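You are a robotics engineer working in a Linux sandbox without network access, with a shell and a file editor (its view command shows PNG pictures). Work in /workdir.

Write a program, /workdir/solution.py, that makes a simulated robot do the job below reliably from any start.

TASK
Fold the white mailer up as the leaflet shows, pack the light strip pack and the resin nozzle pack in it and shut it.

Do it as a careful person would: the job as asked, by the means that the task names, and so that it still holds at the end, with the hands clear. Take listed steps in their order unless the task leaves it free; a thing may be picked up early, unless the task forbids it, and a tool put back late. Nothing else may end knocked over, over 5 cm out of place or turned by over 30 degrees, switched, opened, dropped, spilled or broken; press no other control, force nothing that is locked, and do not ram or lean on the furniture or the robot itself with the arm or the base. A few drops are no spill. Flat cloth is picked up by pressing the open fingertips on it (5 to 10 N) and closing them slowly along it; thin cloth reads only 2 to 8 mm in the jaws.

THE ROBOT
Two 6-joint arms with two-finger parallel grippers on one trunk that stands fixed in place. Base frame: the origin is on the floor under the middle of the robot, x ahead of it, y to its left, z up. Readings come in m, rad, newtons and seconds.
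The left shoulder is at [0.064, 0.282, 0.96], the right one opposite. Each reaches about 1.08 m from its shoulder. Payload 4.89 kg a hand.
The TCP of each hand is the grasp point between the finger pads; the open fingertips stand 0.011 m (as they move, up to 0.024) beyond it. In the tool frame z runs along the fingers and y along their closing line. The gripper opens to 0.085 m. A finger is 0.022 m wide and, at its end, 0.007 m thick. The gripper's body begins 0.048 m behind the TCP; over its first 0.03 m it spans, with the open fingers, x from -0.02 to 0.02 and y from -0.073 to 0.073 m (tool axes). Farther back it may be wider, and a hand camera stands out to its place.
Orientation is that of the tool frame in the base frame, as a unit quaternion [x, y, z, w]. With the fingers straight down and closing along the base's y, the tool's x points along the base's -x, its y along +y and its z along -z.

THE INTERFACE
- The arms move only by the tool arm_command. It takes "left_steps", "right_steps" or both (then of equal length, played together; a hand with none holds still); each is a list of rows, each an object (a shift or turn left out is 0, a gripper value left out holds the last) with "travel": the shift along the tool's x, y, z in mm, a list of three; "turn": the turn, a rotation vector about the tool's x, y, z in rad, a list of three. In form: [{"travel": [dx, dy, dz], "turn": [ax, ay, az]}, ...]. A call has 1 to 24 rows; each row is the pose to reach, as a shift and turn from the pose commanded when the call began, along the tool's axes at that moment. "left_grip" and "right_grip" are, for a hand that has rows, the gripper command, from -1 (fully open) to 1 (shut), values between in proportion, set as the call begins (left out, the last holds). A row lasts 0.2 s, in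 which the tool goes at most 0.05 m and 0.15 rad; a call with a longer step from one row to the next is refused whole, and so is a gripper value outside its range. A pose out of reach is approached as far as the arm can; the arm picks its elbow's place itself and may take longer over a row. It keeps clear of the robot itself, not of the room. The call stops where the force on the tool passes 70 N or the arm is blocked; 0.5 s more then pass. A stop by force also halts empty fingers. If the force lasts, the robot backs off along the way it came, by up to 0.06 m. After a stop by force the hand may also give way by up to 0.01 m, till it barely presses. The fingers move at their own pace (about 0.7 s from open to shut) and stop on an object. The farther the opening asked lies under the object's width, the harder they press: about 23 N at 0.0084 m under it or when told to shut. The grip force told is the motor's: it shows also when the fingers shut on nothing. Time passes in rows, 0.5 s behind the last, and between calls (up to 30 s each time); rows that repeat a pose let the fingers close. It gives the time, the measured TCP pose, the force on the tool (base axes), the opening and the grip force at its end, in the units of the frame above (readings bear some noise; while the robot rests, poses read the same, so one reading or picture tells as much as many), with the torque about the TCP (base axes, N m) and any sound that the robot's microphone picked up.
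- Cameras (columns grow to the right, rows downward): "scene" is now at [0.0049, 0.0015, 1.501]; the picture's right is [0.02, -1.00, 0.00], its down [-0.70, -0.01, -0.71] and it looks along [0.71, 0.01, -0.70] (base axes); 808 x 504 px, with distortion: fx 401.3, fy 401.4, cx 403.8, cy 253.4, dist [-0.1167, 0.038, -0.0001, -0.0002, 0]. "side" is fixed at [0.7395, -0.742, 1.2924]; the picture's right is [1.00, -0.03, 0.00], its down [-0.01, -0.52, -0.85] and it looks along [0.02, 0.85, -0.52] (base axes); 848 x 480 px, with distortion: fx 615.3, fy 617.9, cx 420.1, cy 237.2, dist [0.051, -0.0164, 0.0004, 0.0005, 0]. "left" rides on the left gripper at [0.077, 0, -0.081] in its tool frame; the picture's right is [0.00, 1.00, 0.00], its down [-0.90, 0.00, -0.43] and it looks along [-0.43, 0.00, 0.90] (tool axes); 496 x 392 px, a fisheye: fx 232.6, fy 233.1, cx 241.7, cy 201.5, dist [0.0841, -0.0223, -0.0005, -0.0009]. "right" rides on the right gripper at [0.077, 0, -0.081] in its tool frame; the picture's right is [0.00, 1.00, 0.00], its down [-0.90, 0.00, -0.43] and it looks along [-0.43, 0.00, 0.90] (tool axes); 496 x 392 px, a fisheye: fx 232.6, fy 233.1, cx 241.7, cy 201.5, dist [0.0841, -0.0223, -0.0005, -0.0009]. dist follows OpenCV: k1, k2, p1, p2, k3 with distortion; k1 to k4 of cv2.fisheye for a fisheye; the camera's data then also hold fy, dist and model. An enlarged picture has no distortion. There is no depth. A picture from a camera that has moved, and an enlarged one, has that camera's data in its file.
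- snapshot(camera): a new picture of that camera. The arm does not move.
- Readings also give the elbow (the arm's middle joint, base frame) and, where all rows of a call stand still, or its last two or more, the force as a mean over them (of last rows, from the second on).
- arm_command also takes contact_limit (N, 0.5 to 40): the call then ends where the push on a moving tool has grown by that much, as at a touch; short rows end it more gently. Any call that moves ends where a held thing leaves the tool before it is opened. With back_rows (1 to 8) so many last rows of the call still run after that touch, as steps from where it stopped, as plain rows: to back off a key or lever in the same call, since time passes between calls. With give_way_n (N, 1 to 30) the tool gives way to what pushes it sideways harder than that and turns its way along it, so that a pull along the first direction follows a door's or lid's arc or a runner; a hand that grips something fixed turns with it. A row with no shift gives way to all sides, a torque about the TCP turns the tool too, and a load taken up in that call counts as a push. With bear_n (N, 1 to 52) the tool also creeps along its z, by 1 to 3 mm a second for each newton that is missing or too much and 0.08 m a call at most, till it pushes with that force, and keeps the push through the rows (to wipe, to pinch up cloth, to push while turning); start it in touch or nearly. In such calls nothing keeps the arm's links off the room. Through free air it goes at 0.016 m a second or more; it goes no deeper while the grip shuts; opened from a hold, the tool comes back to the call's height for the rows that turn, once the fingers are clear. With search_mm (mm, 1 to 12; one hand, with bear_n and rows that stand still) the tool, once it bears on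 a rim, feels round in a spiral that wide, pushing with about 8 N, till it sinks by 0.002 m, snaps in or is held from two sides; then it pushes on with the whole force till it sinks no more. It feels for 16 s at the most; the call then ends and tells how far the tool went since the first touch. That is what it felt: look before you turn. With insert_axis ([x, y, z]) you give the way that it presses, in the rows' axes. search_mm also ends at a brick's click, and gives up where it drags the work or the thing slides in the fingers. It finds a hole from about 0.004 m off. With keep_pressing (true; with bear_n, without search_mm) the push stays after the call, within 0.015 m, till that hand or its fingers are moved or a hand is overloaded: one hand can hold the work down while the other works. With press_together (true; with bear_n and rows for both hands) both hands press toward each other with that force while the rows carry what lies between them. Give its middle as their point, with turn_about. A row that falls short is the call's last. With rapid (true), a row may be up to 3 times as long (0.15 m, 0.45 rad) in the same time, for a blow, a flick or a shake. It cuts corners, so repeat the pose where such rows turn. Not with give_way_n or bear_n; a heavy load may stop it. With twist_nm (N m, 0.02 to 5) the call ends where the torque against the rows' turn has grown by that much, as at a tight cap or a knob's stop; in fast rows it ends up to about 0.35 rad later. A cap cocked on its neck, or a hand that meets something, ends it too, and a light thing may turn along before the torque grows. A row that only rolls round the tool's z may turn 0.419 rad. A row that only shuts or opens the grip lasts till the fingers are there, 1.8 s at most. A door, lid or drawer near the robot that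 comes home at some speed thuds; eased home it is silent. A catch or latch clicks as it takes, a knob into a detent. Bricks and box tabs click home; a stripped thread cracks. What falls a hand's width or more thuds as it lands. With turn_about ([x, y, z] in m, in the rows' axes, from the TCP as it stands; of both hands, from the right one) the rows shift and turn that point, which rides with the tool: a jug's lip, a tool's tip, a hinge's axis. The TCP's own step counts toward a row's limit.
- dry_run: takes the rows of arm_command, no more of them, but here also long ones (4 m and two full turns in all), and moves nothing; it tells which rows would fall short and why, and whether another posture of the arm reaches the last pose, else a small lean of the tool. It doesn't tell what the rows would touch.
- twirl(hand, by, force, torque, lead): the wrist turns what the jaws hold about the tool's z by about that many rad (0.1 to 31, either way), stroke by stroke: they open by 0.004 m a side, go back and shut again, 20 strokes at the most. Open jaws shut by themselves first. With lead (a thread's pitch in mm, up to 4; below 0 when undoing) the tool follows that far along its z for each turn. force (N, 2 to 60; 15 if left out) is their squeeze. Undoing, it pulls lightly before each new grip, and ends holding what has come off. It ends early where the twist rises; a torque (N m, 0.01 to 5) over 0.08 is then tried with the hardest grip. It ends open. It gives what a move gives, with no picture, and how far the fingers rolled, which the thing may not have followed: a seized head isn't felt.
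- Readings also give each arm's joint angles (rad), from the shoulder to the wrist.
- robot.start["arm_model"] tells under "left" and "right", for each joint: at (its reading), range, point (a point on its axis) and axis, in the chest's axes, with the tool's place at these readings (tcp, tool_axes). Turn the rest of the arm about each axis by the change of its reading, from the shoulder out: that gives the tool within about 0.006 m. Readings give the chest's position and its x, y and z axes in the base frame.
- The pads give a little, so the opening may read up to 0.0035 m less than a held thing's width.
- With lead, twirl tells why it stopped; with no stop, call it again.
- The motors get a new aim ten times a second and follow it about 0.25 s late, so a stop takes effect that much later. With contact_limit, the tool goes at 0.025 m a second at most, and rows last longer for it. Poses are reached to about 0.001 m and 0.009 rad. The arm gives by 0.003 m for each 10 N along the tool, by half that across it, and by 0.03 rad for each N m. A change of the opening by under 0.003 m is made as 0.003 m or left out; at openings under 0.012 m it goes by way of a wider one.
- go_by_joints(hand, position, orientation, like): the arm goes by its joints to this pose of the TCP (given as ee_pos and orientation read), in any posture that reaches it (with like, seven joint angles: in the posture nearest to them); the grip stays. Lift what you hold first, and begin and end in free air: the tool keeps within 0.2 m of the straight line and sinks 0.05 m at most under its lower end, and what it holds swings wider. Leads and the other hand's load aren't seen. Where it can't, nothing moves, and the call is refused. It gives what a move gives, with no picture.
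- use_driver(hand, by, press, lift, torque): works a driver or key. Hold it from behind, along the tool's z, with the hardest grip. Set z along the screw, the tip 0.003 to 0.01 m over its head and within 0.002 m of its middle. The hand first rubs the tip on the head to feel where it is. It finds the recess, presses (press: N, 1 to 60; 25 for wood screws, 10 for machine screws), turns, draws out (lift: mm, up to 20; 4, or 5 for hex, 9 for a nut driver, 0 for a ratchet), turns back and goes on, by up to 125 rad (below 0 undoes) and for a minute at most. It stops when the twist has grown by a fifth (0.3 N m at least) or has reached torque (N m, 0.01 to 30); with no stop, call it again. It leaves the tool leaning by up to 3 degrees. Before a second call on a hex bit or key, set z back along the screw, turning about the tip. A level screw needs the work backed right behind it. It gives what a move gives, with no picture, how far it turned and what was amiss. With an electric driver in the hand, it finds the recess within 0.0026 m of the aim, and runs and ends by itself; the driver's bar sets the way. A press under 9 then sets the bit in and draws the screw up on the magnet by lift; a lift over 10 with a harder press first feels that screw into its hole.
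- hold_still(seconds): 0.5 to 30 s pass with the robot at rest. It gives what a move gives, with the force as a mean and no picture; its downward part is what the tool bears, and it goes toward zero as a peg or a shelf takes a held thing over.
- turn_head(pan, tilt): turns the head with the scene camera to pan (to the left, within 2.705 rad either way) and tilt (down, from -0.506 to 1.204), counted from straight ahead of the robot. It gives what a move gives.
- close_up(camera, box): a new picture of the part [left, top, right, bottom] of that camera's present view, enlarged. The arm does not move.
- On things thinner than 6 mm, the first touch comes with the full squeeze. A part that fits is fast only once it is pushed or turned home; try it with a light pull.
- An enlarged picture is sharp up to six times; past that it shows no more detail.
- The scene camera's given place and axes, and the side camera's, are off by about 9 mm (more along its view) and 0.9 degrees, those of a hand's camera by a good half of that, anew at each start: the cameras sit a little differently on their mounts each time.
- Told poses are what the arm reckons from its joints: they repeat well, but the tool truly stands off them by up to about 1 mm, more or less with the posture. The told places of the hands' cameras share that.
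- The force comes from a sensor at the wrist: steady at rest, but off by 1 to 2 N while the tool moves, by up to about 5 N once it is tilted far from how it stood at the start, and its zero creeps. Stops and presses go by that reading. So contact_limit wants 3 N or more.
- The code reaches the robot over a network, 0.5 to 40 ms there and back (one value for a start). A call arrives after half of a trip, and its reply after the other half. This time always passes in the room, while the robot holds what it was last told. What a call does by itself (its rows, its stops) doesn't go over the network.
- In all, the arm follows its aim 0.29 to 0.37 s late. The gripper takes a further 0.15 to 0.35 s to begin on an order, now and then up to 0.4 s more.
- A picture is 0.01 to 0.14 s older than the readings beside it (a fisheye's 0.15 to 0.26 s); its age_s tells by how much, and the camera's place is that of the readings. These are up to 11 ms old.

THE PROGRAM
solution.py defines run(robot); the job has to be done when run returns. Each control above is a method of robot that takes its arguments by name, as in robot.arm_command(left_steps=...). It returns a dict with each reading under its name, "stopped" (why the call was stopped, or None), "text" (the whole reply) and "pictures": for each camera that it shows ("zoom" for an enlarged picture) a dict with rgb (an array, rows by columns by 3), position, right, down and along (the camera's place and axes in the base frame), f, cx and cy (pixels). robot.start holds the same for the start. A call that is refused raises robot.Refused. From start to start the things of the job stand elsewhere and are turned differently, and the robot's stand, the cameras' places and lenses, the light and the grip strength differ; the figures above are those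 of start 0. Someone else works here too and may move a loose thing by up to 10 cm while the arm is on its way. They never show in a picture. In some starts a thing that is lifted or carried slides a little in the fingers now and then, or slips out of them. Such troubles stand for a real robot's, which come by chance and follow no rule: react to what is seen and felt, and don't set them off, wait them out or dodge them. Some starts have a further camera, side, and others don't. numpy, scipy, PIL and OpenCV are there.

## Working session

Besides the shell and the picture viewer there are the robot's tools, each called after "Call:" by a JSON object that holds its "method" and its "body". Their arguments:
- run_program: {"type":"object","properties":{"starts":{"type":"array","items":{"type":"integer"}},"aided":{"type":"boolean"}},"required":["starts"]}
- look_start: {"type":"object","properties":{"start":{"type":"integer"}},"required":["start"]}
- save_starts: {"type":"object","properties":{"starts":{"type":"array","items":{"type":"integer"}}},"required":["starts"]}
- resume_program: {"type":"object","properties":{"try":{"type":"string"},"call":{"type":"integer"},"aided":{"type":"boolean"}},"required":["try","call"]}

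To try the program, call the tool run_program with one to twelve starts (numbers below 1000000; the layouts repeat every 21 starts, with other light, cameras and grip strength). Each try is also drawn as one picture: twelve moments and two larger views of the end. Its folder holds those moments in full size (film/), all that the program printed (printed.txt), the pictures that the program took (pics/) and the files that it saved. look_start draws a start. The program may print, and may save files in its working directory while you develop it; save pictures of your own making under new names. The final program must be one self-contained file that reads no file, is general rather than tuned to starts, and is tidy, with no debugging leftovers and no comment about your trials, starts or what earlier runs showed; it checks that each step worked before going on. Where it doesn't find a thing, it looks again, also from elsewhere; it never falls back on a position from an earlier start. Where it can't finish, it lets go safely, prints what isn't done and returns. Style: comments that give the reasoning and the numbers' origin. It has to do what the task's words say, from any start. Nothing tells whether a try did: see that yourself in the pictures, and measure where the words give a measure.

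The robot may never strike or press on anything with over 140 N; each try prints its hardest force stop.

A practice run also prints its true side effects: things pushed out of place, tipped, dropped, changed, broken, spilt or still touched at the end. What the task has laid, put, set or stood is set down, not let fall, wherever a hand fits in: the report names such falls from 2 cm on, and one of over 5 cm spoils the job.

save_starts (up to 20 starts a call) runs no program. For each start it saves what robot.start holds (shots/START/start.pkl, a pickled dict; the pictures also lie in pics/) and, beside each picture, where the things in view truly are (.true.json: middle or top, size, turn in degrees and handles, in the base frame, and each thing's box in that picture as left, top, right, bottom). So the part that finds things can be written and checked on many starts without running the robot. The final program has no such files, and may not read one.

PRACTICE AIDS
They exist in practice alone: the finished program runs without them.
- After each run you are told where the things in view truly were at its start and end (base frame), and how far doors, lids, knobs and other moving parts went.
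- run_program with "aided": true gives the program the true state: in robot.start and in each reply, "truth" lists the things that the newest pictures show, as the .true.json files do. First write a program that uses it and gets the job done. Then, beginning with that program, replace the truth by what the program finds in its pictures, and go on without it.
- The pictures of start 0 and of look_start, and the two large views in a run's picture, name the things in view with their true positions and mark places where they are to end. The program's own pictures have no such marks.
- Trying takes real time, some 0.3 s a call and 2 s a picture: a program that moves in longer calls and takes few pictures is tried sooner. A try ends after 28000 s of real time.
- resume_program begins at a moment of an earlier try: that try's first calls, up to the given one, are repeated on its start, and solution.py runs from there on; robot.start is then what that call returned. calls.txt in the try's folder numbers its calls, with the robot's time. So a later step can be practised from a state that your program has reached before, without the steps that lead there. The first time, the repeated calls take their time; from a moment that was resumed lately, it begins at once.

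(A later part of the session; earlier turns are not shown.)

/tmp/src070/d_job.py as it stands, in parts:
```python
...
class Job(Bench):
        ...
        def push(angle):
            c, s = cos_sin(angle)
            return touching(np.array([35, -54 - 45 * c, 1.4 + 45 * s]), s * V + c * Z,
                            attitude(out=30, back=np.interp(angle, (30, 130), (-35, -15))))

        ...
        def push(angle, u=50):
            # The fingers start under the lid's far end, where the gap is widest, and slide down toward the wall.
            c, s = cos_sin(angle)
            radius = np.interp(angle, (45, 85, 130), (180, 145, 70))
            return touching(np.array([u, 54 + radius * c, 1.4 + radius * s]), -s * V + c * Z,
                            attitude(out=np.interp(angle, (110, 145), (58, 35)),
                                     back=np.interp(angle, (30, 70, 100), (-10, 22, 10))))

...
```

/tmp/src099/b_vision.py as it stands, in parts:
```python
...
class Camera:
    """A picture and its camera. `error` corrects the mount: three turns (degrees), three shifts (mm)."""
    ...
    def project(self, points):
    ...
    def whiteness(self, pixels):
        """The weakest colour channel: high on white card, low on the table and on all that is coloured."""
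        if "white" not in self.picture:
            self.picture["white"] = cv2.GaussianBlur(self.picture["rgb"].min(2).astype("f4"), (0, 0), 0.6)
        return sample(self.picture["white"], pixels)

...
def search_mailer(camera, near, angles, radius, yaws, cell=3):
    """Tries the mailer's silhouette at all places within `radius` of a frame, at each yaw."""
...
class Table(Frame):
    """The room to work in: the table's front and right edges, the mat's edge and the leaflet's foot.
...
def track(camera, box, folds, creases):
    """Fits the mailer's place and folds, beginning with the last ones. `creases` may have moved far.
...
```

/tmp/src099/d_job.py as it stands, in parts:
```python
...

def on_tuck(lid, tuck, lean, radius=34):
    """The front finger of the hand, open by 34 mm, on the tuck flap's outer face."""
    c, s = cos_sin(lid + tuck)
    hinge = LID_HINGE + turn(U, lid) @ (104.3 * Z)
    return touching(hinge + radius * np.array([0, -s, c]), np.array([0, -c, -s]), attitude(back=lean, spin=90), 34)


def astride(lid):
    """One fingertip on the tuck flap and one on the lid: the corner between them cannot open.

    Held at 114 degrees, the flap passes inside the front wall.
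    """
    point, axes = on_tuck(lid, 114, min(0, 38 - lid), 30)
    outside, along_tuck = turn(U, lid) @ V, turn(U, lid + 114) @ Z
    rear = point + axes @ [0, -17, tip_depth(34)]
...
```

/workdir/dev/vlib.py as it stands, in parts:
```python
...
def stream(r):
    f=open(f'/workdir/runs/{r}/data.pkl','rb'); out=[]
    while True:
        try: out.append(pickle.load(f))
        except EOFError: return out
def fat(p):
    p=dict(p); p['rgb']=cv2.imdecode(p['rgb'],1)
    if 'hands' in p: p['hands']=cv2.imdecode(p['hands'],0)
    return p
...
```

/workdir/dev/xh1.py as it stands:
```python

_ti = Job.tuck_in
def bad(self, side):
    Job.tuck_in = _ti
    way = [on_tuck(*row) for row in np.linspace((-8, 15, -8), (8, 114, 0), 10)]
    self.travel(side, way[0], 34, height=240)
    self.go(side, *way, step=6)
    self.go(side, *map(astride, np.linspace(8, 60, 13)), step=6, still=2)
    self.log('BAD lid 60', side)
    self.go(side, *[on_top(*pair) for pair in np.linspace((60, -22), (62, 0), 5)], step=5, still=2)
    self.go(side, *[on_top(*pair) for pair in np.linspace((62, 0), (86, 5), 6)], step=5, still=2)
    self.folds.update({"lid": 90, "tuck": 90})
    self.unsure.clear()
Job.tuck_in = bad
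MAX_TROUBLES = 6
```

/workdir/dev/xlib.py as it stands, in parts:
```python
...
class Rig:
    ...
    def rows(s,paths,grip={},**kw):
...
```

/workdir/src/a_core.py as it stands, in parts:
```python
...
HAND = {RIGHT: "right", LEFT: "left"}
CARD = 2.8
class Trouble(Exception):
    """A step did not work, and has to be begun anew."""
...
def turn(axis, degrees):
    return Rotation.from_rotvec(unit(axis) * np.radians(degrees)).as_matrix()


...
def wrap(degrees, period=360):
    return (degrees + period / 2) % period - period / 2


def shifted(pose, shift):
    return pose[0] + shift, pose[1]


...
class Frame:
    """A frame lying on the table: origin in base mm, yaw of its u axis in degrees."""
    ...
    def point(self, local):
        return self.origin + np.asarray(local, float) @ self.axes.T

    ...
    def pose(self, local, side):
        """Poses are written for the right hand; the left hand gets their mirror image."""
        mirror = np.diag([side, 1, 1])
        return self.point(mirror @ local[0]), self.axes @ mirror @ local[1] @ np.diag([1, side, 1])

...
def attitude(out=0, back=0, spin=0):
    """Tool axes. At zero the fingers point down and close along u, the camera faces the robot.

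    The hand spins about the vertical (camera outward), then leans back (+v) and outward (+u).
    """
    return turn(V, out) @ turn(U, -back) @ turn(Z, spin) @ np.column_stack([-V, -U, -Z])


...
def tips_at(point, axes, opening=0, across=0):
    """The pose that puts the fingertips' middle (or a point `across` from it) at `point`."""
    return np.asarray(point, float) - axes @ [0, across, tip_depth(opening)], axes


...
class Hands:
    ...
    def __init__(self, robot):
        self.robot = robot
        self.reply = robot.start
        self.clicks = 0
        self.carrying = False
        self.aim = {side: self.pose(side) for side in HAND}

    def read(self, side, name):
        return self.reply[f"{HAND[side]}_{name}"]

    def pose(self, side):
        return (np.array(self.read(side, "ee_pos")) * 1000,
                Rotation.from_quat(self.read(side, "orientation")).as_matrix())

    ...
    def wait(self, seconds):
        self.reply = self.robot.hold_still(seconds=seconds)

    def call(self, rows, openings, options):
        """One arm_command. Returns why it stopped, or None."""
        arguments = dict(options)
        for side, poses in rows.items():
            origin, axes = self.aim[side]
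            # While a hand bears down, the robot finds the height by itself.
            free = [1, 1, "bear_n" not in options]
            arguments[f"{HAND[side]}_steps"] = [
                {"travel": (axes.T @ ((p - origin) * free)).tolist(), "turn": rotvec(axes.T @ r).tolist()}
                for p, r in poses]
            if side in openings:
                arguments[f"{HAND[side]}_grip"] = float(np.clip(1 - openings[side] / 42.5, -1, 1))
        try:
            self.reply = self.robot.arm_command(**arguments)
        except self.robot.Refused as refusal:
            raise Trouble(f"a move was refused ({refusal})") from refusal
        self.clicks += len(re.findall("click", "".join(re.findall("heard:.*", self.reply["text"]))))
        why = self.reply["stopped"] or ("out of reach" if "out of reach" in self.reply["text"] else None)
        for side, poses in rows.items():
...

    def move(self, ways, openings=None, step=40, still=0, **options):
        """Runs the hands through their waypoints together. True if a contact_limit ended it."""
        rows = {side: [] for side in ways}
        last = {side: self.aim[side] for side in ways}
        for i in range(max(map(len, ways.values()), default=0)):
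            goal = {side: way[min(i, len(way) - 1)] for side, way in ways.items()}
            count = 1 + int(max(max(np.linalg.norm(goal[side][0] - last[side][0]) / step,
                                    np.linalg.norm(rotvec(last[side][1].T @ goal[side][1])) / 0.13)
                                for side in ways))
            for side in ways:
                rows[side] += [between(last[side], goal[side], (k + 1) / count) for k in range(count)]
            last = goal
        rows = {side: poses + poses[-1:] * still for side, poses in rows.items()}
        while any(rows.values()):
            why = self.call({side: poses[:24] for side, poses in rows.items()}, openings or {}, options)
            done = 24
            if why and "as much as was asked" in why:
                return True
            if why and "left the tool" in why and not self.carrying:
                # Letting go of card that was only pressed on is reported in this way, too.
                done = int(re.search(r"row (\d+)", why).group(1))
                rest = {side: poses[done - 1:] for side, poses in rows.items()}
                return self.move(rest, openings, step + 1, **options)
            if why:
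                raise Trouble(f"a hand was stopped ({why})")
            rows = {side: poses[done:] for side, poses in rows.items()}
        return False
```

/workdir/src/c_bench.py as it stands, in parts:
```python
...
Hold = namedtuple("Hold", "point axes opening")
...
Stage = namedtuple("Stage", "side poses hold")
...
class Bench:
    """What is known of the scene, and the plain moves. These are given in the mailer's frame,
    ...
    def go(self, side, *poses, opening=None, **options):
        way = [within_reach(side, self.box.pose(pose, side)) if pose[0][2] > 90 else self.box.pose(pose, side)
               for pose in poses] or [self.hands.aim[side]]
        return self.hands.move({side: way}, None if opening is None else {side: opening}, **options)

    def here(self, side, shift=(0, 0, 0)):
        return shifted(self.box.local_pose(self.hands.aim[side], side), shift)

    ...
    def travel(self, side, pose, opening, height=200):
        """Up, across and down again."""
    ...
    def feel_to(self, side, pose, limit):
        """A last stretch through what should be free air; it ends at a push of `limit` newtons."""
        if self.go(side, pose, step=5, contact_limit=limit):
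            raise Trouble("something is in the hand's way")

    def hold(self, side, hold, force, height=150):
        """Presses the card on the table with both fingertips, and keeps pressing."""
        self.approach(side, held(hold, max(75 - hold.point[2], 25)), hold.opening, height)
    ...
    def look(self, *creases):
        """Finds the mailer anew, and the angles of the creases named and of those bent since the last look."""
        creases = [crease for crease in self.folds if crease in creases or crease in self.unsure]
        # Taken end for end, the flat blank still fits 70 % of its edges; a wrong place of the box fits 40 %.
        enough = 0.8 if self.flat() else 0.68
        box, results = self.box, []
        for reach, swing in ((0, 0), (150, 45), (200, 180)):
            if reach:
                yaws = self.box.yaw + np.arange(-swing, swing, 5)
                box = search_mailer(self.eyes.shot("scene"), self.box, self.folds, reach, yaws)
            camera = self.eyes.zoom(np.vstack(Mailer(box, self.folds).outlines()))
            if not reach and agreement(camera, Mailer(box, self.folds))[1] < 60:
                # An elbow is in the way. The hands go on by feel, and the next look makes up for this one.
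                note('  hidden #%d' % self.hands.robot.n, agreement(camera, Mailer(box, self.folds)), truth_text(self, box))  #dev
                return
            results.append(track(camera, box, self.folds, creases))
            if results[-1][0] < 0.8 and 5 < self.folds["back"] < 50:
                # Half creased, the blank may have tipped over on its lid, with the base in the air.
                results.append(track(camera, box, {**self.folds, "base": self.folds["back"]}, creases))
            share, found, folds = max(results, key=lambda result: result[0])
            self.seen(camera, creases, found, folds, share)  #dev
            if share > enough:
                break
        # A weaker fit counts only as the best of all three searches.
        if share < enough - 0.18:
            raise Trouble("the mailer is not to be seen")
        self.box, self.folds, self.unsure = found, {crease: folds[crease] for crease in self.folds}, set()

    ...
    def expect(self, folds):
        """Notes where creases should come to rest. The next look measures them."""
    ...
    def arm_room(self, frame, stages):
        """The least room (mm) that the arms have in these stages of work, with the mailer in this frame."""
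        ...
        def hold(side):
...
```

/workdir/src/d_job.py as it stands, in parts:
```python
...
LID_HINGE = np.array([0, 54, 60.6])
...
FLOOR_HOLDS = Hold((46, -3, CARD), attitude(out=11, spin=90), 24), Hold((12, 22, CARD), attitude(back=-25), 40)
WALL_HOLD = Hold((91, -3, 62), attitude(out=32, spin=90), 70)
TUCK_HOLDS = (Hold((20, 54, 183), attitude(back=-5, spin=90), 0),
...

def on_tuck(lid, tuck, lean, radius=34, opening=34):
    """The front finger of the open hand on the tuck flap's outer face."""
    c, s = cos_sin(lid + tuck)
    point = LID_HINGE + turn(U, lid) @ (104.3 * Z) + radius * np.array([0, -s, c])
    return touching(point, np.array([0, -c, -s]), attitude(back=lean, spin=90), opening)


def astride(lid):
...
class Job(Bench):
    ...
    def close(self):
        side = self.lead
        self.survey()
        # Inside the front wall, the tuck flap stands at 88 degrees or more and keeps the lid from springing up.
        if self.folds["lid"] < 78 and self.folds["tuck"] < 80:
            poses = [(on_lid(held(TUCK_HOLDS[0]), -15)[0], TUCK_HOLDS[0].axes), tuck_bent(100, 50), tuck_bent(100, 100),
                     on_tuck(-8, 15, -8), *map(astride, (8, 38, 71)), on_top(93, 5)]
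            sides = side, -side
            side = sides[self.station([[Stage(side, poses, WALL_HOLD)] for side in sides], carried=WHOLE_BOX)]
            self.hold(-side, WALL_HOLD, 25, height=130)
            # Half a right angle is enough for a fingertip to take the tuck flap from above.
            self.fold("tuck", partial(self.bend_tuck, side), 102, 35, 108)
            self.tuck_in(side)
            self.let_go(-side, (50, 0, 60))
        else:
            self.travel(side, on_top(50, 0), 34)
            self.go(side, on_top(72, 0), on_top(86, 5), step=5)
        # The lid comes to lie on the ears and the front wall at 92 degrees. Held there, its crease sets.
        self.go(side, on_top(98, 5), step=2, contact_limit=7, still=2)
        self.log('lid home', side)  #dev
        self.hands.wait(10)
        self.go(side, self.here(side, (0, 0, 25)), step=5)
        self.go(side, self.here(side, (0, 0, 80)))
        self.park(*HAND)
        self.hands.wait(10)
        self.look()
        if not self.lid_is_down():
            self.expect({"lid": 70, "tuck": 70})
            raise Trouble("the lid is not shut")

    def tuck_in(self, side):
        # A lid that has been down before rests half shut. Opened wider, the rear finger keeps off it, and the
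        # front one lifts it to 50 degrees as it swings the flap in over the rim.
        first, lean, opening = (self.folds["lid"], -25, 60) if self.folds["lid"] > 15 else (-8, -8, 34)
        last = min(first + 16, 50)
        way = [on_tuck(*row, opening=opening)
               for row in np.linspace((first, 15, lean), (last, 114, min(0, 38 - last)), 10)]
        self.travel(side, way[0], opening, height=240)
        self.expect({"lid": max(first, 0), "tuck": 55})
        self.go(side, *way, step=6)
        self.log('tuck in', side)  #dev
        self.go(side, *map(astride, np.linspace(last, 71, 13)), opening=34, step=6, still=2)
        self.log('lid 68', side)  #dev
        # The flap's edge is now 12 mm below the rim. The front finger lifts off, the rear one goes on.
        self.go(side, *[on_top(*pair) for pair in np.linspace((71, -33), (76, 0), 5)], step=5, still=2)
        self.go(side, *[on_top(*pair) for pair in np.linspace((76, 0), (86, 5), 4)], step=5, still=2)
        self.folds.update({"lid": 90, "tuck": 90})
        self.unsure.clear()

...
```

View /tmp/v.png

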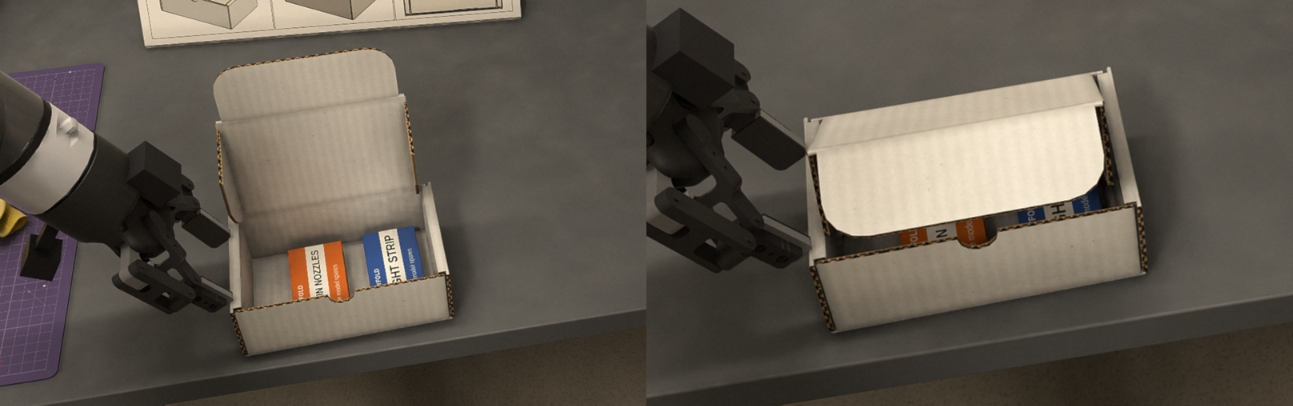

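```bash
cd /workdir && python3 - <<'EOF'
def sub(f,a,b):
    s=open(f).read(); assert s.count(a)==1,(f,a,s.count(a)); open(f,'w').write(s.replace(a,b))
C='src/c_bench.py'; D='src/d_job.py'; A='src/a_core.py'
sub(A,"""        self.carrying = False
        self.aim =""","""        self.carrying = False
        self.last_options = {side: {} for side in HAND}
        self.aim =""")
sub(A,"""        for side, poses in rows.items():
            if why and "row's line" in why:
                row = int(re.search(r"row (\\d+)", why).group(1))
                a, b = ([self.aim[side]] + poses)[row - 1:row + 1]
                way = b[0] - a[0]
""","""        for side, poses in rows.items():
            self.last_options[side] = options
            if why and "row's line" in why:
                row = int(re.search(r"row (\\d+)", why).group(1))
                *before, b = ([self.aim[side]] + poses)[:row + 1]
                a = next((pose for pose in reversed(before) if (pose[0] != b[0]).any()), b)
                way = b[0] - a[0]
""")
sub(A,"def move(self, ways, openings=None, step=40, still=0, **options):","def move(self, ways, openings=None, step=40, still=0, tries=6, **options):")
sub(A,"""            if why and "left the tool" in why and not self.carrying:
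                # Letting go of card that was only pressed on is reported in this way, too.
                done = int(re.search(r"row (\\d+)", why).group(1))
                rest = {side: poses[done - 1:] for side, poses in rows.items()}
                return self.move(rest, openings, step + 1, **options)
""","""            if why and "left the tool" in why and not self.carrying and tries:
                # Card that was only pressed on is reported in this way, too. The stop ends a holding hand's push.
                for side, last in self.last_options.items():
                    if side not in rows and HAND[side] in why and last.get("keep_pressing"):
                        self.aim[side] = self.pose(side)
                        self.call({side: [self.aim[side]] * 8}, {}, last)
                done = int(re.search(r"row (\\d+)", why).group(1))
                rest = {side: poses[done - 1:] for side, poses in rows.items()}
                return self.move(rest, openings, step + 1, 0, tries - 1, **options)
""")
sub(C,"""            share, found, folds = max(results, key=lambda result: result[0])
""","""            # With its lid down the box looks much the same from behind, so a half turn needs clear evidence.
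            share, found, folds = max(results, key=lambda it: it[0] - 0.1 * (abs(wrap(it[1].yaw - self.box.yaw)) > 135))
""")
sub(D,"WALL_HOLD = Hold((91, -3, 62)","WALL_HOLD = Hold((89, -3, 62)")
sub(D,'''def on_tuck(lid, tuck, lean, radius=34, opening=34):
    """The front finger of the open hand on the tuck flap's outer face."""''','''def on_tuck(lid, tuck, lean, radius=34):
    """The front finger of the hand, open by 34 mm, on the tuck flap's outer face."""''')
sub(D,"""attitude(back=lean, spin=90), opening)

""",'''attitude(back=lean, spin=90), 34)


def under_tuck(lid, tuck, lean):
    """The tuck flap's free edge rests against the side of the shut fingers, 18 mm above their tips."""
    axes = attitude(back=lean)
    edge = LID_HINGE + turn(U, lid) @ (104.3 * Z + turn(U, tuck) @ (52.8 * Z))
    return tips_at(edge + axes @ [11 + CARD / 2, 0, 18], axes)

''')
sub(D,"""if self.folds["lid"] < 78 and self.folds["tuck"] < 80:""","""if self.folds["lid"] < 78 and self.folds["tuck"] < 88:""")
sub(D,"""            self.hold(-side, WALL_HOLD, 25, height=130)
""","""            self.hold(-side, WALL_HOLD, 25, height=130)
            if self.folds["lid"] > 15:
                self.reopen(side)
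""")
sub(D,"""            self.expect({"lid": 70, "tuck": 70})
""","""            # With its flap outside the wall, the lid springs up to here.
            self.expect({"lid": 54, "tuck": 53})
""")
s=open(D).read()
a=s.index("    def tuck_in(self, side):"); b=s.index("        self.log('lid 68'")
s=s[:a]+'''    def reopen(self, side):
        """From half shut, the flap would not clear the rim: the lid is pushed back till it rests about upright."""
        way = [under_tuck(*row) for row in np.linspace((self.folds["lid"], self.folds["tuck"], -38), (-28, 30, -15), 12)]
        self.travel(side, shifted(way[0], -35 * V), 0)
        self.feel_to(side, way[0], 8)
        self.expect({"lid": 8, "tuck": 45})
        self.go(side, *way, step=10)
        self.log('reopened', side)  #dev
        self.hands.wait(10)
        self.go(side, *way[:3:-1], step=15)
        self.go(side, self.here(side, (0, -30, 30)), self.here(side, (150, -30, 70)))
        self.look()
        if self.folds["lid"] > 25:
            raise Trouble("the lid does not stay up")

    def tuck_in(self, side):
        # The push on the flap brings the lid 16 degrees forward.
        lid = self.folds["lid"] if self.folds["lid"] > 0 else -8
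        way = [on_tuck(*row) for row in np.linspace((lid, 15, -16 - lid), (lid + 16, 114, -8 - lid), 10)]
        self.travel(side, way[0], 34, height=240)
        self.expect({"lid": lid + 8, "tuck": 55})
        self.go(side, *way, step=6)
        self.log('tuck in', side)  #dev
        self.go(side, *map(astride, np.linspace(lid + 16, 71, 13)), step=6, still=2)
'''+s[b:]
open(D,'w').write(s)
EOF
cat > /tmp/t.py <<'EOF'
exec(open('/workdir/dev/vlib.py').read())
import os
for r in ('100_start314','100_start62','100_start323','100_start322'):
    fs=sorted(glob.glob(f'/workdir/runs/{r}/state_*.pkl'),key=lambda f:int(f.split('_')[-1][:-4]))
    sts=[pickle.load(open(f,'rb')) for f in fs]; st=[s for s in sts if s['name']=='shut the lid'][1]
    b=Bench.__new__(Bench); b.table=Table.__new__(Table); vars(b.table).update(st['table'])
    box=Frame(*[s for s in sts if s['name']=='shut the lid'][1]['box'])
    if r.endswith('314'): box=Frame(box.origin,box.yaw+180)
    P=[shifted(under_tuck(53,53,-38),-35*V),under_tuck(53,53,-38),under_tuck(12,41,-26),under_tuck(-28,30,-15),shifted(under_tuck(24,45,-30),(150,-30,70))]
    print(r,st['n'],[[round(b.arm_room(box,[Stage(s,[p],WALL_HOLD)])) for p in P] for s in (1,-1)])
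EOF
python3 /tmp/t.py; awk 'length>120 && !/#dev/' src/*.py
```

```text
100_start314 653 [[44, 68, -14, -132, 112], [39, 39, 39, 39, 39]]
100_start62 679 [[49, 66, -18, -138, 112], [29, 29, 29, 29, 29]]
100_start323 546 [[105, 112, 104, 107, 112], [106, 112, 104, 112, 112]]
100_start322 574 [[105, 112, 104, 108, 112], [107, 112, 104, 112, 112]]
        way = [under_tuck(*row) for row in np.linspace((self.folds["lid"], self.folds["tuck"], -38), (-28, 30, -15), 12)]
```

```bash
cd /workdir && python3 - <<'EOF'
def sub(f,a,b):
    s=open(f).read(); assert s.count(a)==1,(f,a,s.count(a)); open(f,'w').write(s.replace(a,b))
sub('src/d_job.py','''        way = [under_tuck(*row) for row in np.linspace((self.folds["lid"], self.folds["tuck"], -38), (-28, 30, -15), 12)]
''','''        start = self.folds["lid"], self.folds["tuck"], -38
        way = [under_tuck(*row) for row in np.linspace(start, (-28, 30, -15), 12)]
''')
EOF
awk 'length>120 && !/#dev/' src/*.py; python3 dev/build.py dev xh1.py
```

```text
(no output)
```

Call:
{"method": "run_program", "body": {"starts": [314,323,322], "aided": true}}

```text
start 314: the program ran to its end; ended at 1646 s after 702 calls; force stops 0; side effects: none; picture: runs/101_start314/film.png
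truly, at the start (base frame, m): white mailer middle [0.562, 0.62, 0.731], turned 3.0 degrees; light strip pack middle [0.7, 0.292, 0.738], turned -156.0 degrees; white mailer inside top [0.562, 0.624, 0.733], turned 3.0 degrees; resin nozzle pack middle [0.764, 0.414, 0.738], turned -177.0 degrees; white mailer left front ear middle [0.458, 0.532, 0.731], turned to -0.0 degrees (shut 90.0, open 0.0); white mailer left wall top middle [0.412, 0.612, 0.731], turned to 0.0 degrees (shut 90.0, open 0.0); white mailer left inner wall middle [0.379, 0.61, 0.731], turned to 0.0 degrees (shut 90.0, open 0.0); white mailer left outer wall middle [0.444, 0.614, 0.731], turned to -0.0 degrees (shut 90.0, open 0.0); white mailer front wall middle [0.566, 0.537, 0.731], turned to 0.0 degrees (shut 90.0, open 0.0); water bottle cap middle [0.75, -0.17, 1.051], turned -135.0 degrees; water bottle middle [0.75, -0.17, 0.976], turned -135.0 degrees; white mailer left back ear middle [0.45, 0.696, 0.731], turned to 0.0 degrees (shut 90.0, open 0.0); white mailer right front ear middle [0.675, 0.543, 0.731], turned to -0.0 degrees (shut 90.0, open 0.0); white mailer back wall middle [0.558, 0.703, 0.731], turned to -0.0 degrees (shut 90.0, open 0.0)
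truly, at the end (base frame, m): white mailer middle [0.645, 0.403, 0.731], turned -75.0 degrees; light strip pack middle [0.631, 0.446, 0.741], turned -165.0 degrees; white mailer inside top [0.649, 0.404, 0.733], turned -75.0 degrees; resin nozzle pack middle [0.648, 0.383, 0.741], turned -165.0 degrees; water bottle middle [0.75, -0.17, 0.976], turned -135.0 degrees; water bottle cap middle [0.75, -0.17, 1.051], turned -135.0 degrees; blue polish bottle middle [-0.039, 1.057, 0.767], turned -45.0 degrees; hull grey paint jar middle [0.644, -0.318, 0.69], turned -60.0 degrees; yellow paint jar middle [0.7, -0.233, 0.69], turned -60.0 degrees; rinsing glass middle [0.849, -0.269, 0.938], turned -135.0 degrees; duster middle [0.262, 0.991, 0.746], its own corners [[0.156, 1.033, 0.733], [0.266, 1.058, 0.733], [0.288, 0.884, 0.733], [0.282, 1.006, 0.747]], 27% lying open; paint drawer middle [0.761, -0.238, 0.698], slid to 0.0 (shut 0.0, open 0.33)
truly, parts that move: white mailer left front ear turns from 90 (shut) to 0 (open) degrees: -0 at the start, -21.7 to 148.9 on the way, 89.5 at the end; white mailer left wall top turns from 90 (shut) to 0 (open) degrees: 0 at the start, -0.1 to 99.5 on the way, 92.2 at the end; white mailer left inner wall turns from 90 (shut) to 0 (open) degrees: 0 at the start, 0 to 109.6 on the way, 87.1 at the end; white mailer left outer wall turns from 90 (shut) to 0 (open) degrees: -0 at the start, -0 to 90.4 on the way, 89.5 at the end; white mailer front wall turns from 90 (shut) to 0 (open) degrees: 0 at the start, 0 to 144.1 on the way, 89.4 at the end; white mailer left back ear turns from 90 (shut) to 0 (open) degrees: 0 at the start, -17.1 to 147 on the way, 89.5 at the end; white mailer right front ear turns from 90 (shut) to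 0 (open) degrees: -0 at the start, -21.7 to 147.6 on the way, 89.5 at the end; white mailer back wall turns from 90 (shut) to 0 (open) degrees: -0 at the start, -0 to 143.8 on the way, 91 at the end
While trying to shut the lid: the lid is not shut.
The mailer is folded, packed and shut.

start 323: the program ran to its end; ended at 1301 s after 582 calls; force stops 0; side effects: none; picture: runs/101_start323/film.png
truly, at the start (base frame, m): white mailer middle [0.821, 0.107, 0.732], turned 67.0 degrees; light strip pack middle [0.869, -0.229, 0.738], turned 62.0 degrees; white mailer inside top [0.817, 0.109, 0.734], turned 67.0 degrees; resin nozzle pack middle [0.707, -0.334, 0.738], turned -102.0 degrees; white mailer lid middle [0.668, 0.172, 0.733], turned to 0.0 degrees (shut 90.0, open 0.0); white mailer tuck flap middle [0.596, 0.202, 0.733], turned to -0.0 degrees (shut 90.0, open 0.0); white mailer back wall middle [0.743, 0.14, 0.733], turned to 0.0 degrees (shut 90.0, open 0.0); white mailer left lid wing middle [0.629, 0.081, 0.732], turned to -0.0 degrees (shut 90.0, open 0.0); white mailer right lid wing middle [0.706, 0.263, 0.733], turned to 0.0 degrees (shut 90.0, open 0.0); white mailer left back ear middle [0.703, 0.039, 0.732], turned to 0.0 degrees (shut 90.0, open 0.0); white mailer right back ear middle [0.787, 0.239, 0.733], turned to -0.0 degrees (shut 90.0, open 0.0); white mailer left outer wall middle [0.775, -0.001, 0.732], turned to 0.2 degrees (shut 90.0, open 0.0); white mailer right outer wall middle [0.866, 0.216, 0.733], turned to 0.0 degrees (shut 90.0, open 0.0); white mailer left wall top middle [0.762, -0.032, 0.732], turned to 0.0 degrees (shut 90.0, open 0.0); white mailer right wall top middle [0.879, 0.246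, 0.733], turned to 0.0 degrees (shut 90.0, open 0.0); white mailer left inner wall middle [0.749, -0.061, 0.732], turned to 0.0 degrees (shut 90.0, open 0.0)
truly, at the end (base frame, m): white mailer middle [0.667, 0.044, 0.731], turned -88.0 degrees; light strip pack middle [0.671, -0.002, 0.741], turned 2.0 degrees; white mailer inside top [0.671, 0.044, 0.733], turned -88.0 degrees; resin nozzle pack middle [0.67, 0.064, 0.741], turned -178.0 degrees; water bottle middle [0.36, -0.7, 0.976], turned 180.0 degrees; blue polish bottle middle [0.67, 0.725, 0.767], turned -90.0 degrees; rinsing glass middle [0.36, -0.84, 0.938], turned 180.0 degrees; white paint jar middle [0.48, -0.71, 0.69], turned -105.0 degrees; paint drawer middle [0.32, -0.757, 0.698], slid to 0.0 (shut 0.0, open 0.33); duster middle [0.836, 0.465, 0.746], its own corners [[0.791, 0.57, 0.733], [0.886, 0.509, 0.733], [0.779, 0.371, 0.733], [0.861, 0.462, 0.747]], 27% lying open
truly, parts that move: white mailer lid turns from 90 (shut) to 0 (open) degrees: 0 at the start, -31.1 to 91.5 on the way, 91.5 at the end; white mailer tuck flap turns from 90 (shut) to 0 (open) degrees: -0 at the start, -0 to 113.1 on the way, 88 at the end; white mailer back wall turns from 90 (shut) to 0 (open) degrees: 0 at the start, 0 to 142.9 on the way, 91 at the end; white mailer left lid wing turns from 90 (shut) to 0 (open) degrees: -0 at the start, -0 to 153.2 on the way, 91.4 at the end; white mailer right lid wing turns from 90 (shut) to 0 (open) degrees: 0 at the start, 0 to 156.1 on the way, 93.2 at the end; white mailer left back ear turns from 90 (shut) to 0 (open) degrees: 0 at the start, -14.1 to 146.7 on the way, 89.5 at the end; white mailer right back ear turns from 90 (shut) to 0 (open) degrees: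 -0 at the start, -14.1 to 147 on the way, 89.5 at the end; white mailer left outer wall turns from 90 (shut) to 0 (open) degrees: 0.2 at the start, 0 to 91.8 on the way, 89.5 at the end
While trying to shut the lid: the lid is not shut.
The mailer is folded, packed and shut.

start 322: the program ran to its end; ended at 1280 s after 586 calls; force stops 0; side effects: none; picture: runs/101_start322/film.png
truly, at the start (base frame, m): white mailer middle [0.8, -0.012, 0.731], turned 42.0 degrees; light strip pack middle [0.81, -0.276, 0.738], turned 71.0 degrees; white mailer inside top [0.798, -0.009, 0.733], turned 42.0 degrees; resin nozzle pack middle [0.986, -0.298, 0.738], turned 64.0 degrees; white mailer tuck flap middle [0.637, 0.168, 0.731], turned to -0.0 degrees (shut 90.0, open 0.0); white mailer lid middle [0.689, 0.11, 0.731], turned to -0.0 degrees (shut 90.0, open 0.0); white mailer right lid wing middle [0.762, 0.177, 0.731], turned to 0.0 degrees (shut 90.0, open 0.0); white mailer left lid wing middle [0.616, 0.045, 0.731], turned to 0.0 degrees (shut 90.0, open 0.0); white mailer back wall middle [0.744, 0.05, 0.731], turned to -0.0 degrees (shut 90.0, open 0.0); white mailer right back ear middle [0.826, 0.121, 0.731], turned to 0.0 degrees (shut 90.0, open 0.0); white mailer left back ear middle [0.665, -0.024, 0.731], turned to 0.0 degrees (shut 90.0, open 0.0); white mailer right outer wall middle [0.888, 0.067, 0.731], turned to -0.0 degrees (shut 90.0, open 0.0); white mailer right wall top middle [0.912, 0.089, 0.731], turned to 0.0 degrees (shut 90.0, open 0.0); white mailer left outer wall middle [0.713, -0.091, 0.731], turned to -0.0 degrees (shut 90.0, open 0.0); white mailer left inner wall middle [0.664, -0.135, 0.731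], turned to 0.0 degrees (shut 90.0, open 0.0); white mailer right inner wall middle [0.936, 0.11, 0.731], turned to 0.0 degrees (shut 90.0, open 0.0)
truly, at the end (base frame, m): white mailer middle [0.662, 0.043, 0.731], turned -88.0 degrees; light strip pack middle [0.666, -0.004, 0.741], turned 3.0 degrees; white mailer inside top [0.666, 0.043, 0.733], turned -88.0 degrees; resin nozzle pack middle [0.662, 0.063, 0.741], turned 3.0 degrees; water bottle middle [0.36, -0.7, 0.976], turned 180.0 degrees; rinsing glass middle [0.36, -0.84, 0.938], turned 180.0 degrees; blue polish bottle middle [0.67, 0.725, 0.767], turned -90.0 degrees; white paint jar middle [0.48, -0.71, 0.69], turned -105.0 degrees; paint drawer middle [0.32, -0.757, 0.698], slid to 0.0 (shut 0.0, open 0.33); duster middle [0.836, 0.465, 0.746], its own corners [[0.791, 0.57, 0.733], [0.886, 0.509, 0.733], [0.779, 0.371, 0.733], [0.861, 0.462, 0.747]], 27% lying open
truly, parts that move: white mailer tuck flap turns from 90 (shut) to 0 (open) degrees: -0 at the start, -0 to 109.4 on the way, 53.8 at the end; white mailer lid turns from 90 (shut) to 0 (open) degrees: -0 at the start, -24.4 to 85.8 on the way, 52.8 at the end; white mailer right lid wing turns from 90 (shut) to 0 (open) degrees: 0 at the start, 0 to 152.9 on the way, 91.2 at the end; white mailer left lid wing turns from 90 (shut) to 0 (open) degrees: 0 at the start, 0 to 150.9 on the way, 90 at the end; white mailer back wall turns from 90 (shut) to 0 (open) degrees: -0 at the start, -0 to 143.7 on the way, 91.3 at the end; white mailer right back ear turns from 90 (shut) to 0 (open) degrees: 0 at the start, -16.9 to 145.5 on the way, 89.5 at the end; white mailer left back ear turns from 90 (shut) to 0 (open) degrees: 0 at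 the start, -16.9 to 145.8 on the way, 89.5 at the end; white mailer right outer wall turns from 90 (shut) to 0 (open) degrees: -0 at the start, -0 to 90.4 on the way, 89.5 at the end
While trying to pack the resin nozzle pack: a hand was stopped (stopped in row 10 (right hand): the held thing left the tool; the commanded pose is now the measured one).
The mailer is folded, packed and shut.
```

```bash
cd /workdir; for r in 101_start314 101_start323 101_start322; do echo "#### $r"; sed -n '/== shut the lid/,$p' runs/$r/full.log | sed -n '/BAD/,$p' | grep -vE "felt|station|trouble:" | sed 's/  */ /g' | cut -c1-130 | head -24; done; cat > /tmp/t.py <<'EOF'
exec(open('/workdir/dev/vlib.py').read())
ims=[]
for r in ('101_start322','101_start323','101_start314'):
    d=[d for k,d in stream(r) if k=='look'][-1]
    ims.append(fat(d['pic'])['rgb'][...,::-1])
cv2.imwrite('/tmp/v.png',cv2.resize(np.hstack(ims),None,fx=.55,fy=.55))
EOF
python3 /tmp/t.py
```

```text
#### 101_start314
 BAD lid 60: #633 t=1485 [ 0 -26 92] F [-2 0 3] w36 box [2 2 1] 0 t0 tuck=108 lid=58
 lid home: #641 t=1496 [ 1 -34 67] F [ 0 -1 2] w34 box [2 2 1] 0 t0 lid=86 tuck=50 back=91
 look #648 0.67 moved [0 0] 0.0 | box [2 1 1] 0 t0 | 
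 look #650 0.68 moved [0 0] 0.0 | box [2 1 1] 0 t0 | 
 look #652 0.68 moved [0 0] 0.0 | box [2 1 1] 0 t0 | 
 lid 210.04028 16.474909
TROUBLE the lid is not shut ['close:1964']
== shut the lid #658 t=1536 real 2583 
 look #659 0.76 moved [0 0] -0.0 | box [2 1 1] 0 t0 | lid:51/nan tuck:55/nan
 look #661 0.80 moved [0 0] -0.0 | box [2 1 1] 0 t0 lid=53 tuck=54 | Rtop:92/86
 look #665 0.80 moved [-1 0] 0.1 | box [2 1 1] 0 t0 | Rtop:92/86
 reopened: #671 t=1567 [ 0 95 184] F [0 0 0] w0 box [2 1 1] 0 t0 tuck=40 lid=-31 back=89
 look #675 0.66 moved [0 1] 0.1 | box [2 1 1] 0 t0 lid=-5 tuck=52 | lid:-6/-5 tuck:46/52 Rtop:92/86
 look #677 0.66 moved [0 1] 0.1 | box [2 1 1] 0 t0 | lid:-6/-5 tuck:46/52 Rtop:92/86
 look #679 0.66 moved [0 1] 0.1 | box [2 1 1] 0 t0 | lid:-6/-5 tuck:46/52 Rtop:92/86
 tuck in: #682 t=1596 [ 0 28 149] F [-1 -1 5] w34 box [2 2 1] 0 t0 tuck=110 lid=14
 lid 68: #685 t=1603 [ 1 -30 76] F [ 0 -2 4] w34 box [2 2 1] 0 t0 tuck=104 lid=72
 lid home: #692 t=1613 [ 0 -35 60] F [0 0 2] w34 box [2 2 1] 0 t0 lid=92 tuck=88 back=91
 look #699 0.74 moved [0 0] -0.1 | box [2 2 1] 0 t0 | 
 lid 197.38979 197.70271
 share light strip pack 0.0
 share resin nozzle pack 0.0
END #702 real 2830
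#### 101_start323
 BAD lid 60: #523 t=1149 [ 0 -27 94] F [-3 -2 2] w36 box [ 0 -1 1] -0 t0 tuck=111 lid=56
 lid home: #532 t=1164 [ 0 -34 66] F [ 0 -1 1] w34 box [ 1 -1 1] -0 t0 lid=86 tuck=50
 look #538 0.71 moved [0 0] 0.0 | box [ 1 -1 1] -0 t0 | 
 lid 200.30692 34.599392
TROUBLE the lid is not shut ['close:1964']
== shut the lid #544 t=1200 real 2127 
 look #545 0.74 moved [0 0] 0.0 | box [ 1 -1 1] -0 t0 | lid:51/nan tuck:54/nan
 look #547 0.75 moved [0 0] -0.0 | box [ 1 -1 1] -0 t0 lid=53 tuck=54 | Lout:96/90 Lin:88/94
 look #551 0.78 moved [0 0] 0.0 | box [ 1 -1 1] -0 t0 | Lout:96/90 Lin:88/94
 reopened: #556 t=1227 [ 0 93 185] F [ 0 -2 -2] w0 box [ 1 -1 1] -0 t0 tuck=41 lid=-31 back=88
 look #560 0.79 moved [0 0] 0.1 | box [ 1 -1 1] -0 t0 lid=-5 tuck=52 | lid:-6/-5 tuck:47/52 Lout:95/90 Lin:88/94
 tuck in: #563 t=1254 [ -1 27 148] F [ 0 -3 3] w34 box [ 1 -1 1] -0 t0 tuck=113 lid=14
 lid 68: #566 t=1261 [ -1 -30 76] F [ 1 -5 0] w34 box [ 1 -1 1] -0 t0 tuck=111 lid=73
 lid home: #573 t=1272 [ -1 -35 60] F [ 0 -2 1] w34 box [ 1 -1 1] -0 t0 lid=92 tuck=88 back=91
 look #579 0.69 moved [0 0] 0.0 | box [ 0 -1 1] -0 t0 | 
 lid 191.10191 187.26266
 share light strip pack 0.0
 share resin nozzle pack 0.0
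END #582 real 2329
#### 101_start322
 BAD lid 60: #570 t=1239 [ 0 -26 94] F [ 0 -2 3] w35 box [0 1 1] -1 t0 tuck=109 lid=56 back=91
 lid home: #577 t=1250 [ 0 -35 66] F [ 1 -1 2] w34 box [0 1 1] -1 t0 lid=86 tuck=50
 look #583 0.71 moved [1 0] 0.0 | box [0 1 1] -1 t0 | 
 lid 198.25609 176.99591
 share light strip pack 0.01
 share resin nozzle pack 0.014
END #586 real 2306
```

View /tmp/v.png

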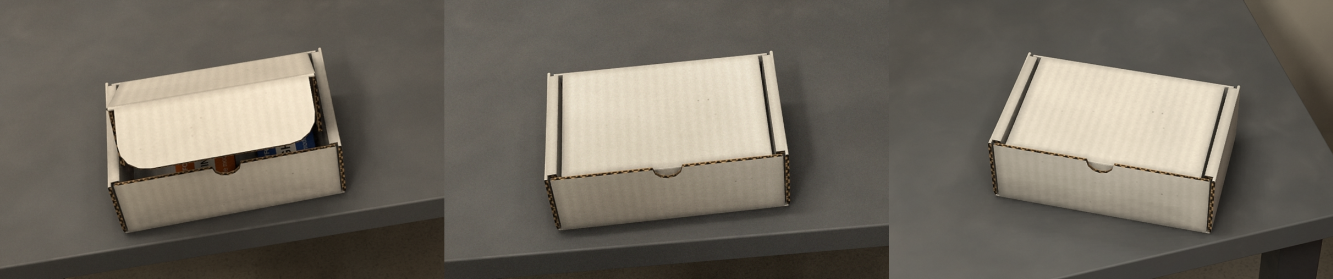

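```bash
cd /workdir && cat > dev/lidchk.py <<'EOF'
exec(open('/workdir/dev/vlib.py').read())
import os
out={'shut':[],'open':[]}
for r in sorted(os.listdir('/workdir/runs')):
    if r[:3] not in ('069','075','077','080','085','100','101') or not os.path.exists(f'/workdir/runs/{r}/data.pkl'): continue
    last=-9
    for k,d in stream(r):
        if k!='look' or d['folds']['lid']<80 or d['folds']['tuck']<80 or d['n']<last+5: continue
        last=d['n']
        A={t['name']:t.get('now') for t in d['truth']}; lid=A.get('white mailer lid')
        m=[t for t in d['truth'] if t['name']=='white mailer'][0]
        box=Frame(*d['box'])
        if abs(wrap(m['yaw']-box.yaw))>90: continue
        cam=Camera(fat(d['pic']),d['error']); F=d['folds']
        sh,b,f=track(cam,box,{**F,'lid':90,'tuck':90},['lid','tuck'])
        sh0,b0,f0=track(cam,box,F,[])
        sh1,b1,f1=track(cam,b0,{**F,'lid':54,'tuck':53},['lid','tuck'])
        strips=b0.point([[(u,v,62) for u in range(-60,61,10)] for v in (0,-48,-45,-40,-30)])
        w=np.median(cam.whiteness(cam.project(strips)),axis=1)
        print(r,d['n'],lid,'| from90 %.2f %.0f %.0f | from54 %.2f %.0f %.0f |'%(sh,f['lid'],f['tuck'],sh1,f1['lid'],f1['tuck']),(w[1:]/w[0]).round(2))
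EOF
python3 dev/lidchk.py
```

```text
069_start105 516 None | from90 0.67 90 83 | from54 0.67 45 70 | [0.98 0.97 0.97 0.97]
069_start106 463 None | from90 0.83 58 48 | from54 0.84 56 56 | [0.97 0.98 0.98 0.98]
069_start107 461 None | from90 0.64 48 90 | from54 0.77 56 53 | [0.97 0.97 0.97 0.97]
069_start108 459 None | from90 0.86 98 87 | from54 0.82 57 52 | [0.97 0.97 0.98 0.97]
069_start109 456 None | from90 0.69 93 85 | from54 0.69 80 -26 | [0.98 0.98 0.97 0.97]
069_start115 456 None | from90 0.74 115 84 | from54 0.74 115 84 | [0.97 0.97 0.96 0.97]
069_start117 516 None | from90 0.72 90 83 | from54 0.73 57 52 | [0.98 0.98 0.97 0.97]
069_start118 483 None | from90 0.72 123 79 | from54 0.72 123 79 | [0.97 0.96 0.97 0.97]
069_start119 516 None | from90 0.72 90 83 | from54 0.69 79 56 | [0.98 0.97 0.97 0.98]
069_start120 453 None | from90 0.80 71 -1 | from54 0.80 56 53 | [0.98 0.97 0.98 0.98]
075_start19 526 None | from90 0.86 91 83 | from54 0.81 46 -6 | [0.98 0.97 0.98 0.98]
075_start3 585 None | from90 0.84 102 87 | from54 0.81 57 56 | [0.98 0.97 0.97 0.97]
077_start0 516 None | from90 0.71 107 85 | from54 0.71 127 73 | [0.97 0.98 0.97 0.97]
077_start11 565 None | from90 0.84 124 80 | from54 0.84 131 75 | [0.97 0.96 0.96 0.96]
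085_start17 537 None | from90 0.72 93 85 | from54 0.72 100 86 | [0.97 0.96 0.96 0.96]
085_start41 674 None | from90 0.62 45 96 | from54 0.66 57 53 | [1.01 0.99 1.   0.99]
085_start62 651 None | from90 0.84 130 74 | from54 0.84 130 74 | [1.01 1.   1.   1.  ]
100_start314 643 None | from90 0.72 130 74 | from54 0.75 53 47 | [0.09 0.08 0.44 1.  ]
100_start322 569 None | from90 0.71 127 73 | from54 0.56 48 68 | [0.13 0.44 0.99 0.99]
100_start322 599 None | from90 0.29 34 90 | from54 0.29 34 80 | [0.58 0.6  0.59 0.14]
100_start322 631 None | from90 0.26 36 94 | from54 0.27 36 108 | [0.6  0.6  0.6  0.14]
100_start322 673 None | from90 0.25 40 78 | from54 0.25 40 5 | [0.62 0.61 0.62 0.11]
100_start323 541 None | from90 0.70 104 86 | from54 0.73 52 51 | [0.23 0.16 0.98 0.98]
100_start323 571 None | from90 0.77 90 84 | from54 0.74 56 -40 | [0.97 0.97 0.97 0.97]
100_start62 673 None | from90 0.64 49 80 | from54 0.83 52 54 | [0.07 0.09 1.04 1.  ]
100_start62 706 None | from90 0.80 90 83 | from54 0.72 57 54 | [1.   1.   1.   0.99]
101_start314 648 None | from90 0.76 52 52 | from54 0.76 52 52 | [0.08 0.08 0.78 1.  ]
101_start314 699 None | from90 0.73 90 83 | from54 0.65 57 54 | [1.01 1.   1.   0.99]
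101_start322 583 None | from90 0.62 46 84 | from54 0.74 52 51 | [0.15 0.84 0.97 0.98]
101_start323 538 None | from90 0.71 117 81 | from54 0.73 52 53 | [0.18 0.2  0.98 0.98]
101_start323 579 None | from90 0.66 44 94 | from54 0.67 44 70 | [0.97 0.97 0.97 0.97]
```

```bash
cd /workdir && python3 - <<'EOF'
s=open('dev/lidchk.py').read()
a=s.index("        sh,b,f=track")
s=s[:a]+'''        sh0,b0,f0=track(cam,box,F,[])
        if sh0<0.5:
            b0=search_mailer(cam,box,F,60,[box.yaw]); sh0,b0,f0=track(cam,b0,F,[])
        g=lambda P:np.median(cam.whiteness(cam.project(b0.point([P]))))
        mid=g([(u,0,62) for u in range(-60,61,10)])
        notch=g([(u,-53,z) for u in (-4,0,4) for z in (55,57,59)]); wall=g([(u,-55,40) for u in range(-40,41,10)])
        print(r[:12],d['n'],'%.2f'%sh0,'notch/wall %.2f'%(notch/wall),'front',[round(float(g([(u,v,62) for u in range(-60,61,10)])/mid),2) for v in (-50,-48,-45)])
'''
open('dev/lidchk.py','w').write(s)
EOF
python3 dev/lidchk.py
```

```text
069_start105 516 0.69 notch/wall 1.44 front [0.96, 0.98, 0.97]
069_start106 463 0.86 notch/wall 1.33 front [0.98, 0.97, 0.98]
069_start107 461 0.82 notch/wall 1.33 front [0.97, 0.97, 0.97]
069_start108 459 0.85 notch/wall 1.35 front [0.97, 0.97, 0.97]
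069_start109 456 0.70 notch/wall 1.36 front [0.95, 0.98, 0.98]
069_start115 456 0.72 notch/wall 1.48 front [0.96, 0.97, 0.97]
069_start117 516 0.72 notch/wall 1.44 front [0.96, 0.98, 0.98]
069_start118 483 0.71 notch/wall 1.54 front [0.95, 0.97, 0.96]
069_start119 516 0.72 notch/wall 1.32 front [0.96, 0.98, 0.97]
069_start120 453 0.81 notch/wall 1.17 front [0.97, 0.98, 0.97]
075_start19 526 0.86 notch/wall 1.20 front [0.96, 0.98, 0.97]
075_start3 585 0.84 notch/wall 1.25 front [0.96, 0.98, 0.97]
077_start0 516 0.71 notch/wall 0.95 front [0.95, 0.97, 0.98]
077_start11 565 0.86 notch/wall 1.03 front [0.95, 0.97, 0.96]
085_start17 537 0.72 notch/wall 1.00 front [0.95, 0.97, 0.96]
085_start41 674 0.73 notch/wall 0.96 front [0.98, 1.01, 0.99]
085_start62 651 0.81 notch/wall 0.98 front [0.99, 1.01, 1.0]
100_start314 643 0.68 notch/wall 0.33 front [0.09, 0.09, 0.08]
100_start322 569 0.71 notch/wall 0.05 front [0.16, 0.13, 0.44]
100_start322 599 0.73 notch/wall 0.06 front [0.13, 0.13, 0.17]
100_start322 631 0.67 notch/wall 0.05 front [0.13, 0.11, 0.1]
100_start322 673 0.56 notch/wall 0.22 front [0.14, 0.13, 0.1]
100_start323 541 0.70 notch/wall 0.03 front [0.19, 0.23, 0.16]
100_start323 571 0.79 notch/wall 1.43 front [0.96, 0.97, 0.97]
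100_start62 673 0.75 notch/wall 0.35 front [0.1, 0.07, 0.09]
100_start62 706 0.80 notch/wall 1.25 front [1.0, 1.0, 1.0]
101_start314 648 0.67 notch/wall 0.32 front [0.08, 0.08, 0.08]
101_start314 699 0.74 notch/wall 1.25 front [1.0, 1.01, 1.0]
101_start322 583 0.71 notch/wall 0.04 front [0.2, 0.15, 0.84]
101_start323 538 0.71 notch/wall 0.03 front [0.24, 0.18, 0.2]
101_start323 579 0.69 notch/wall 1.45 front [0.96, 0.97, 0.97]
```

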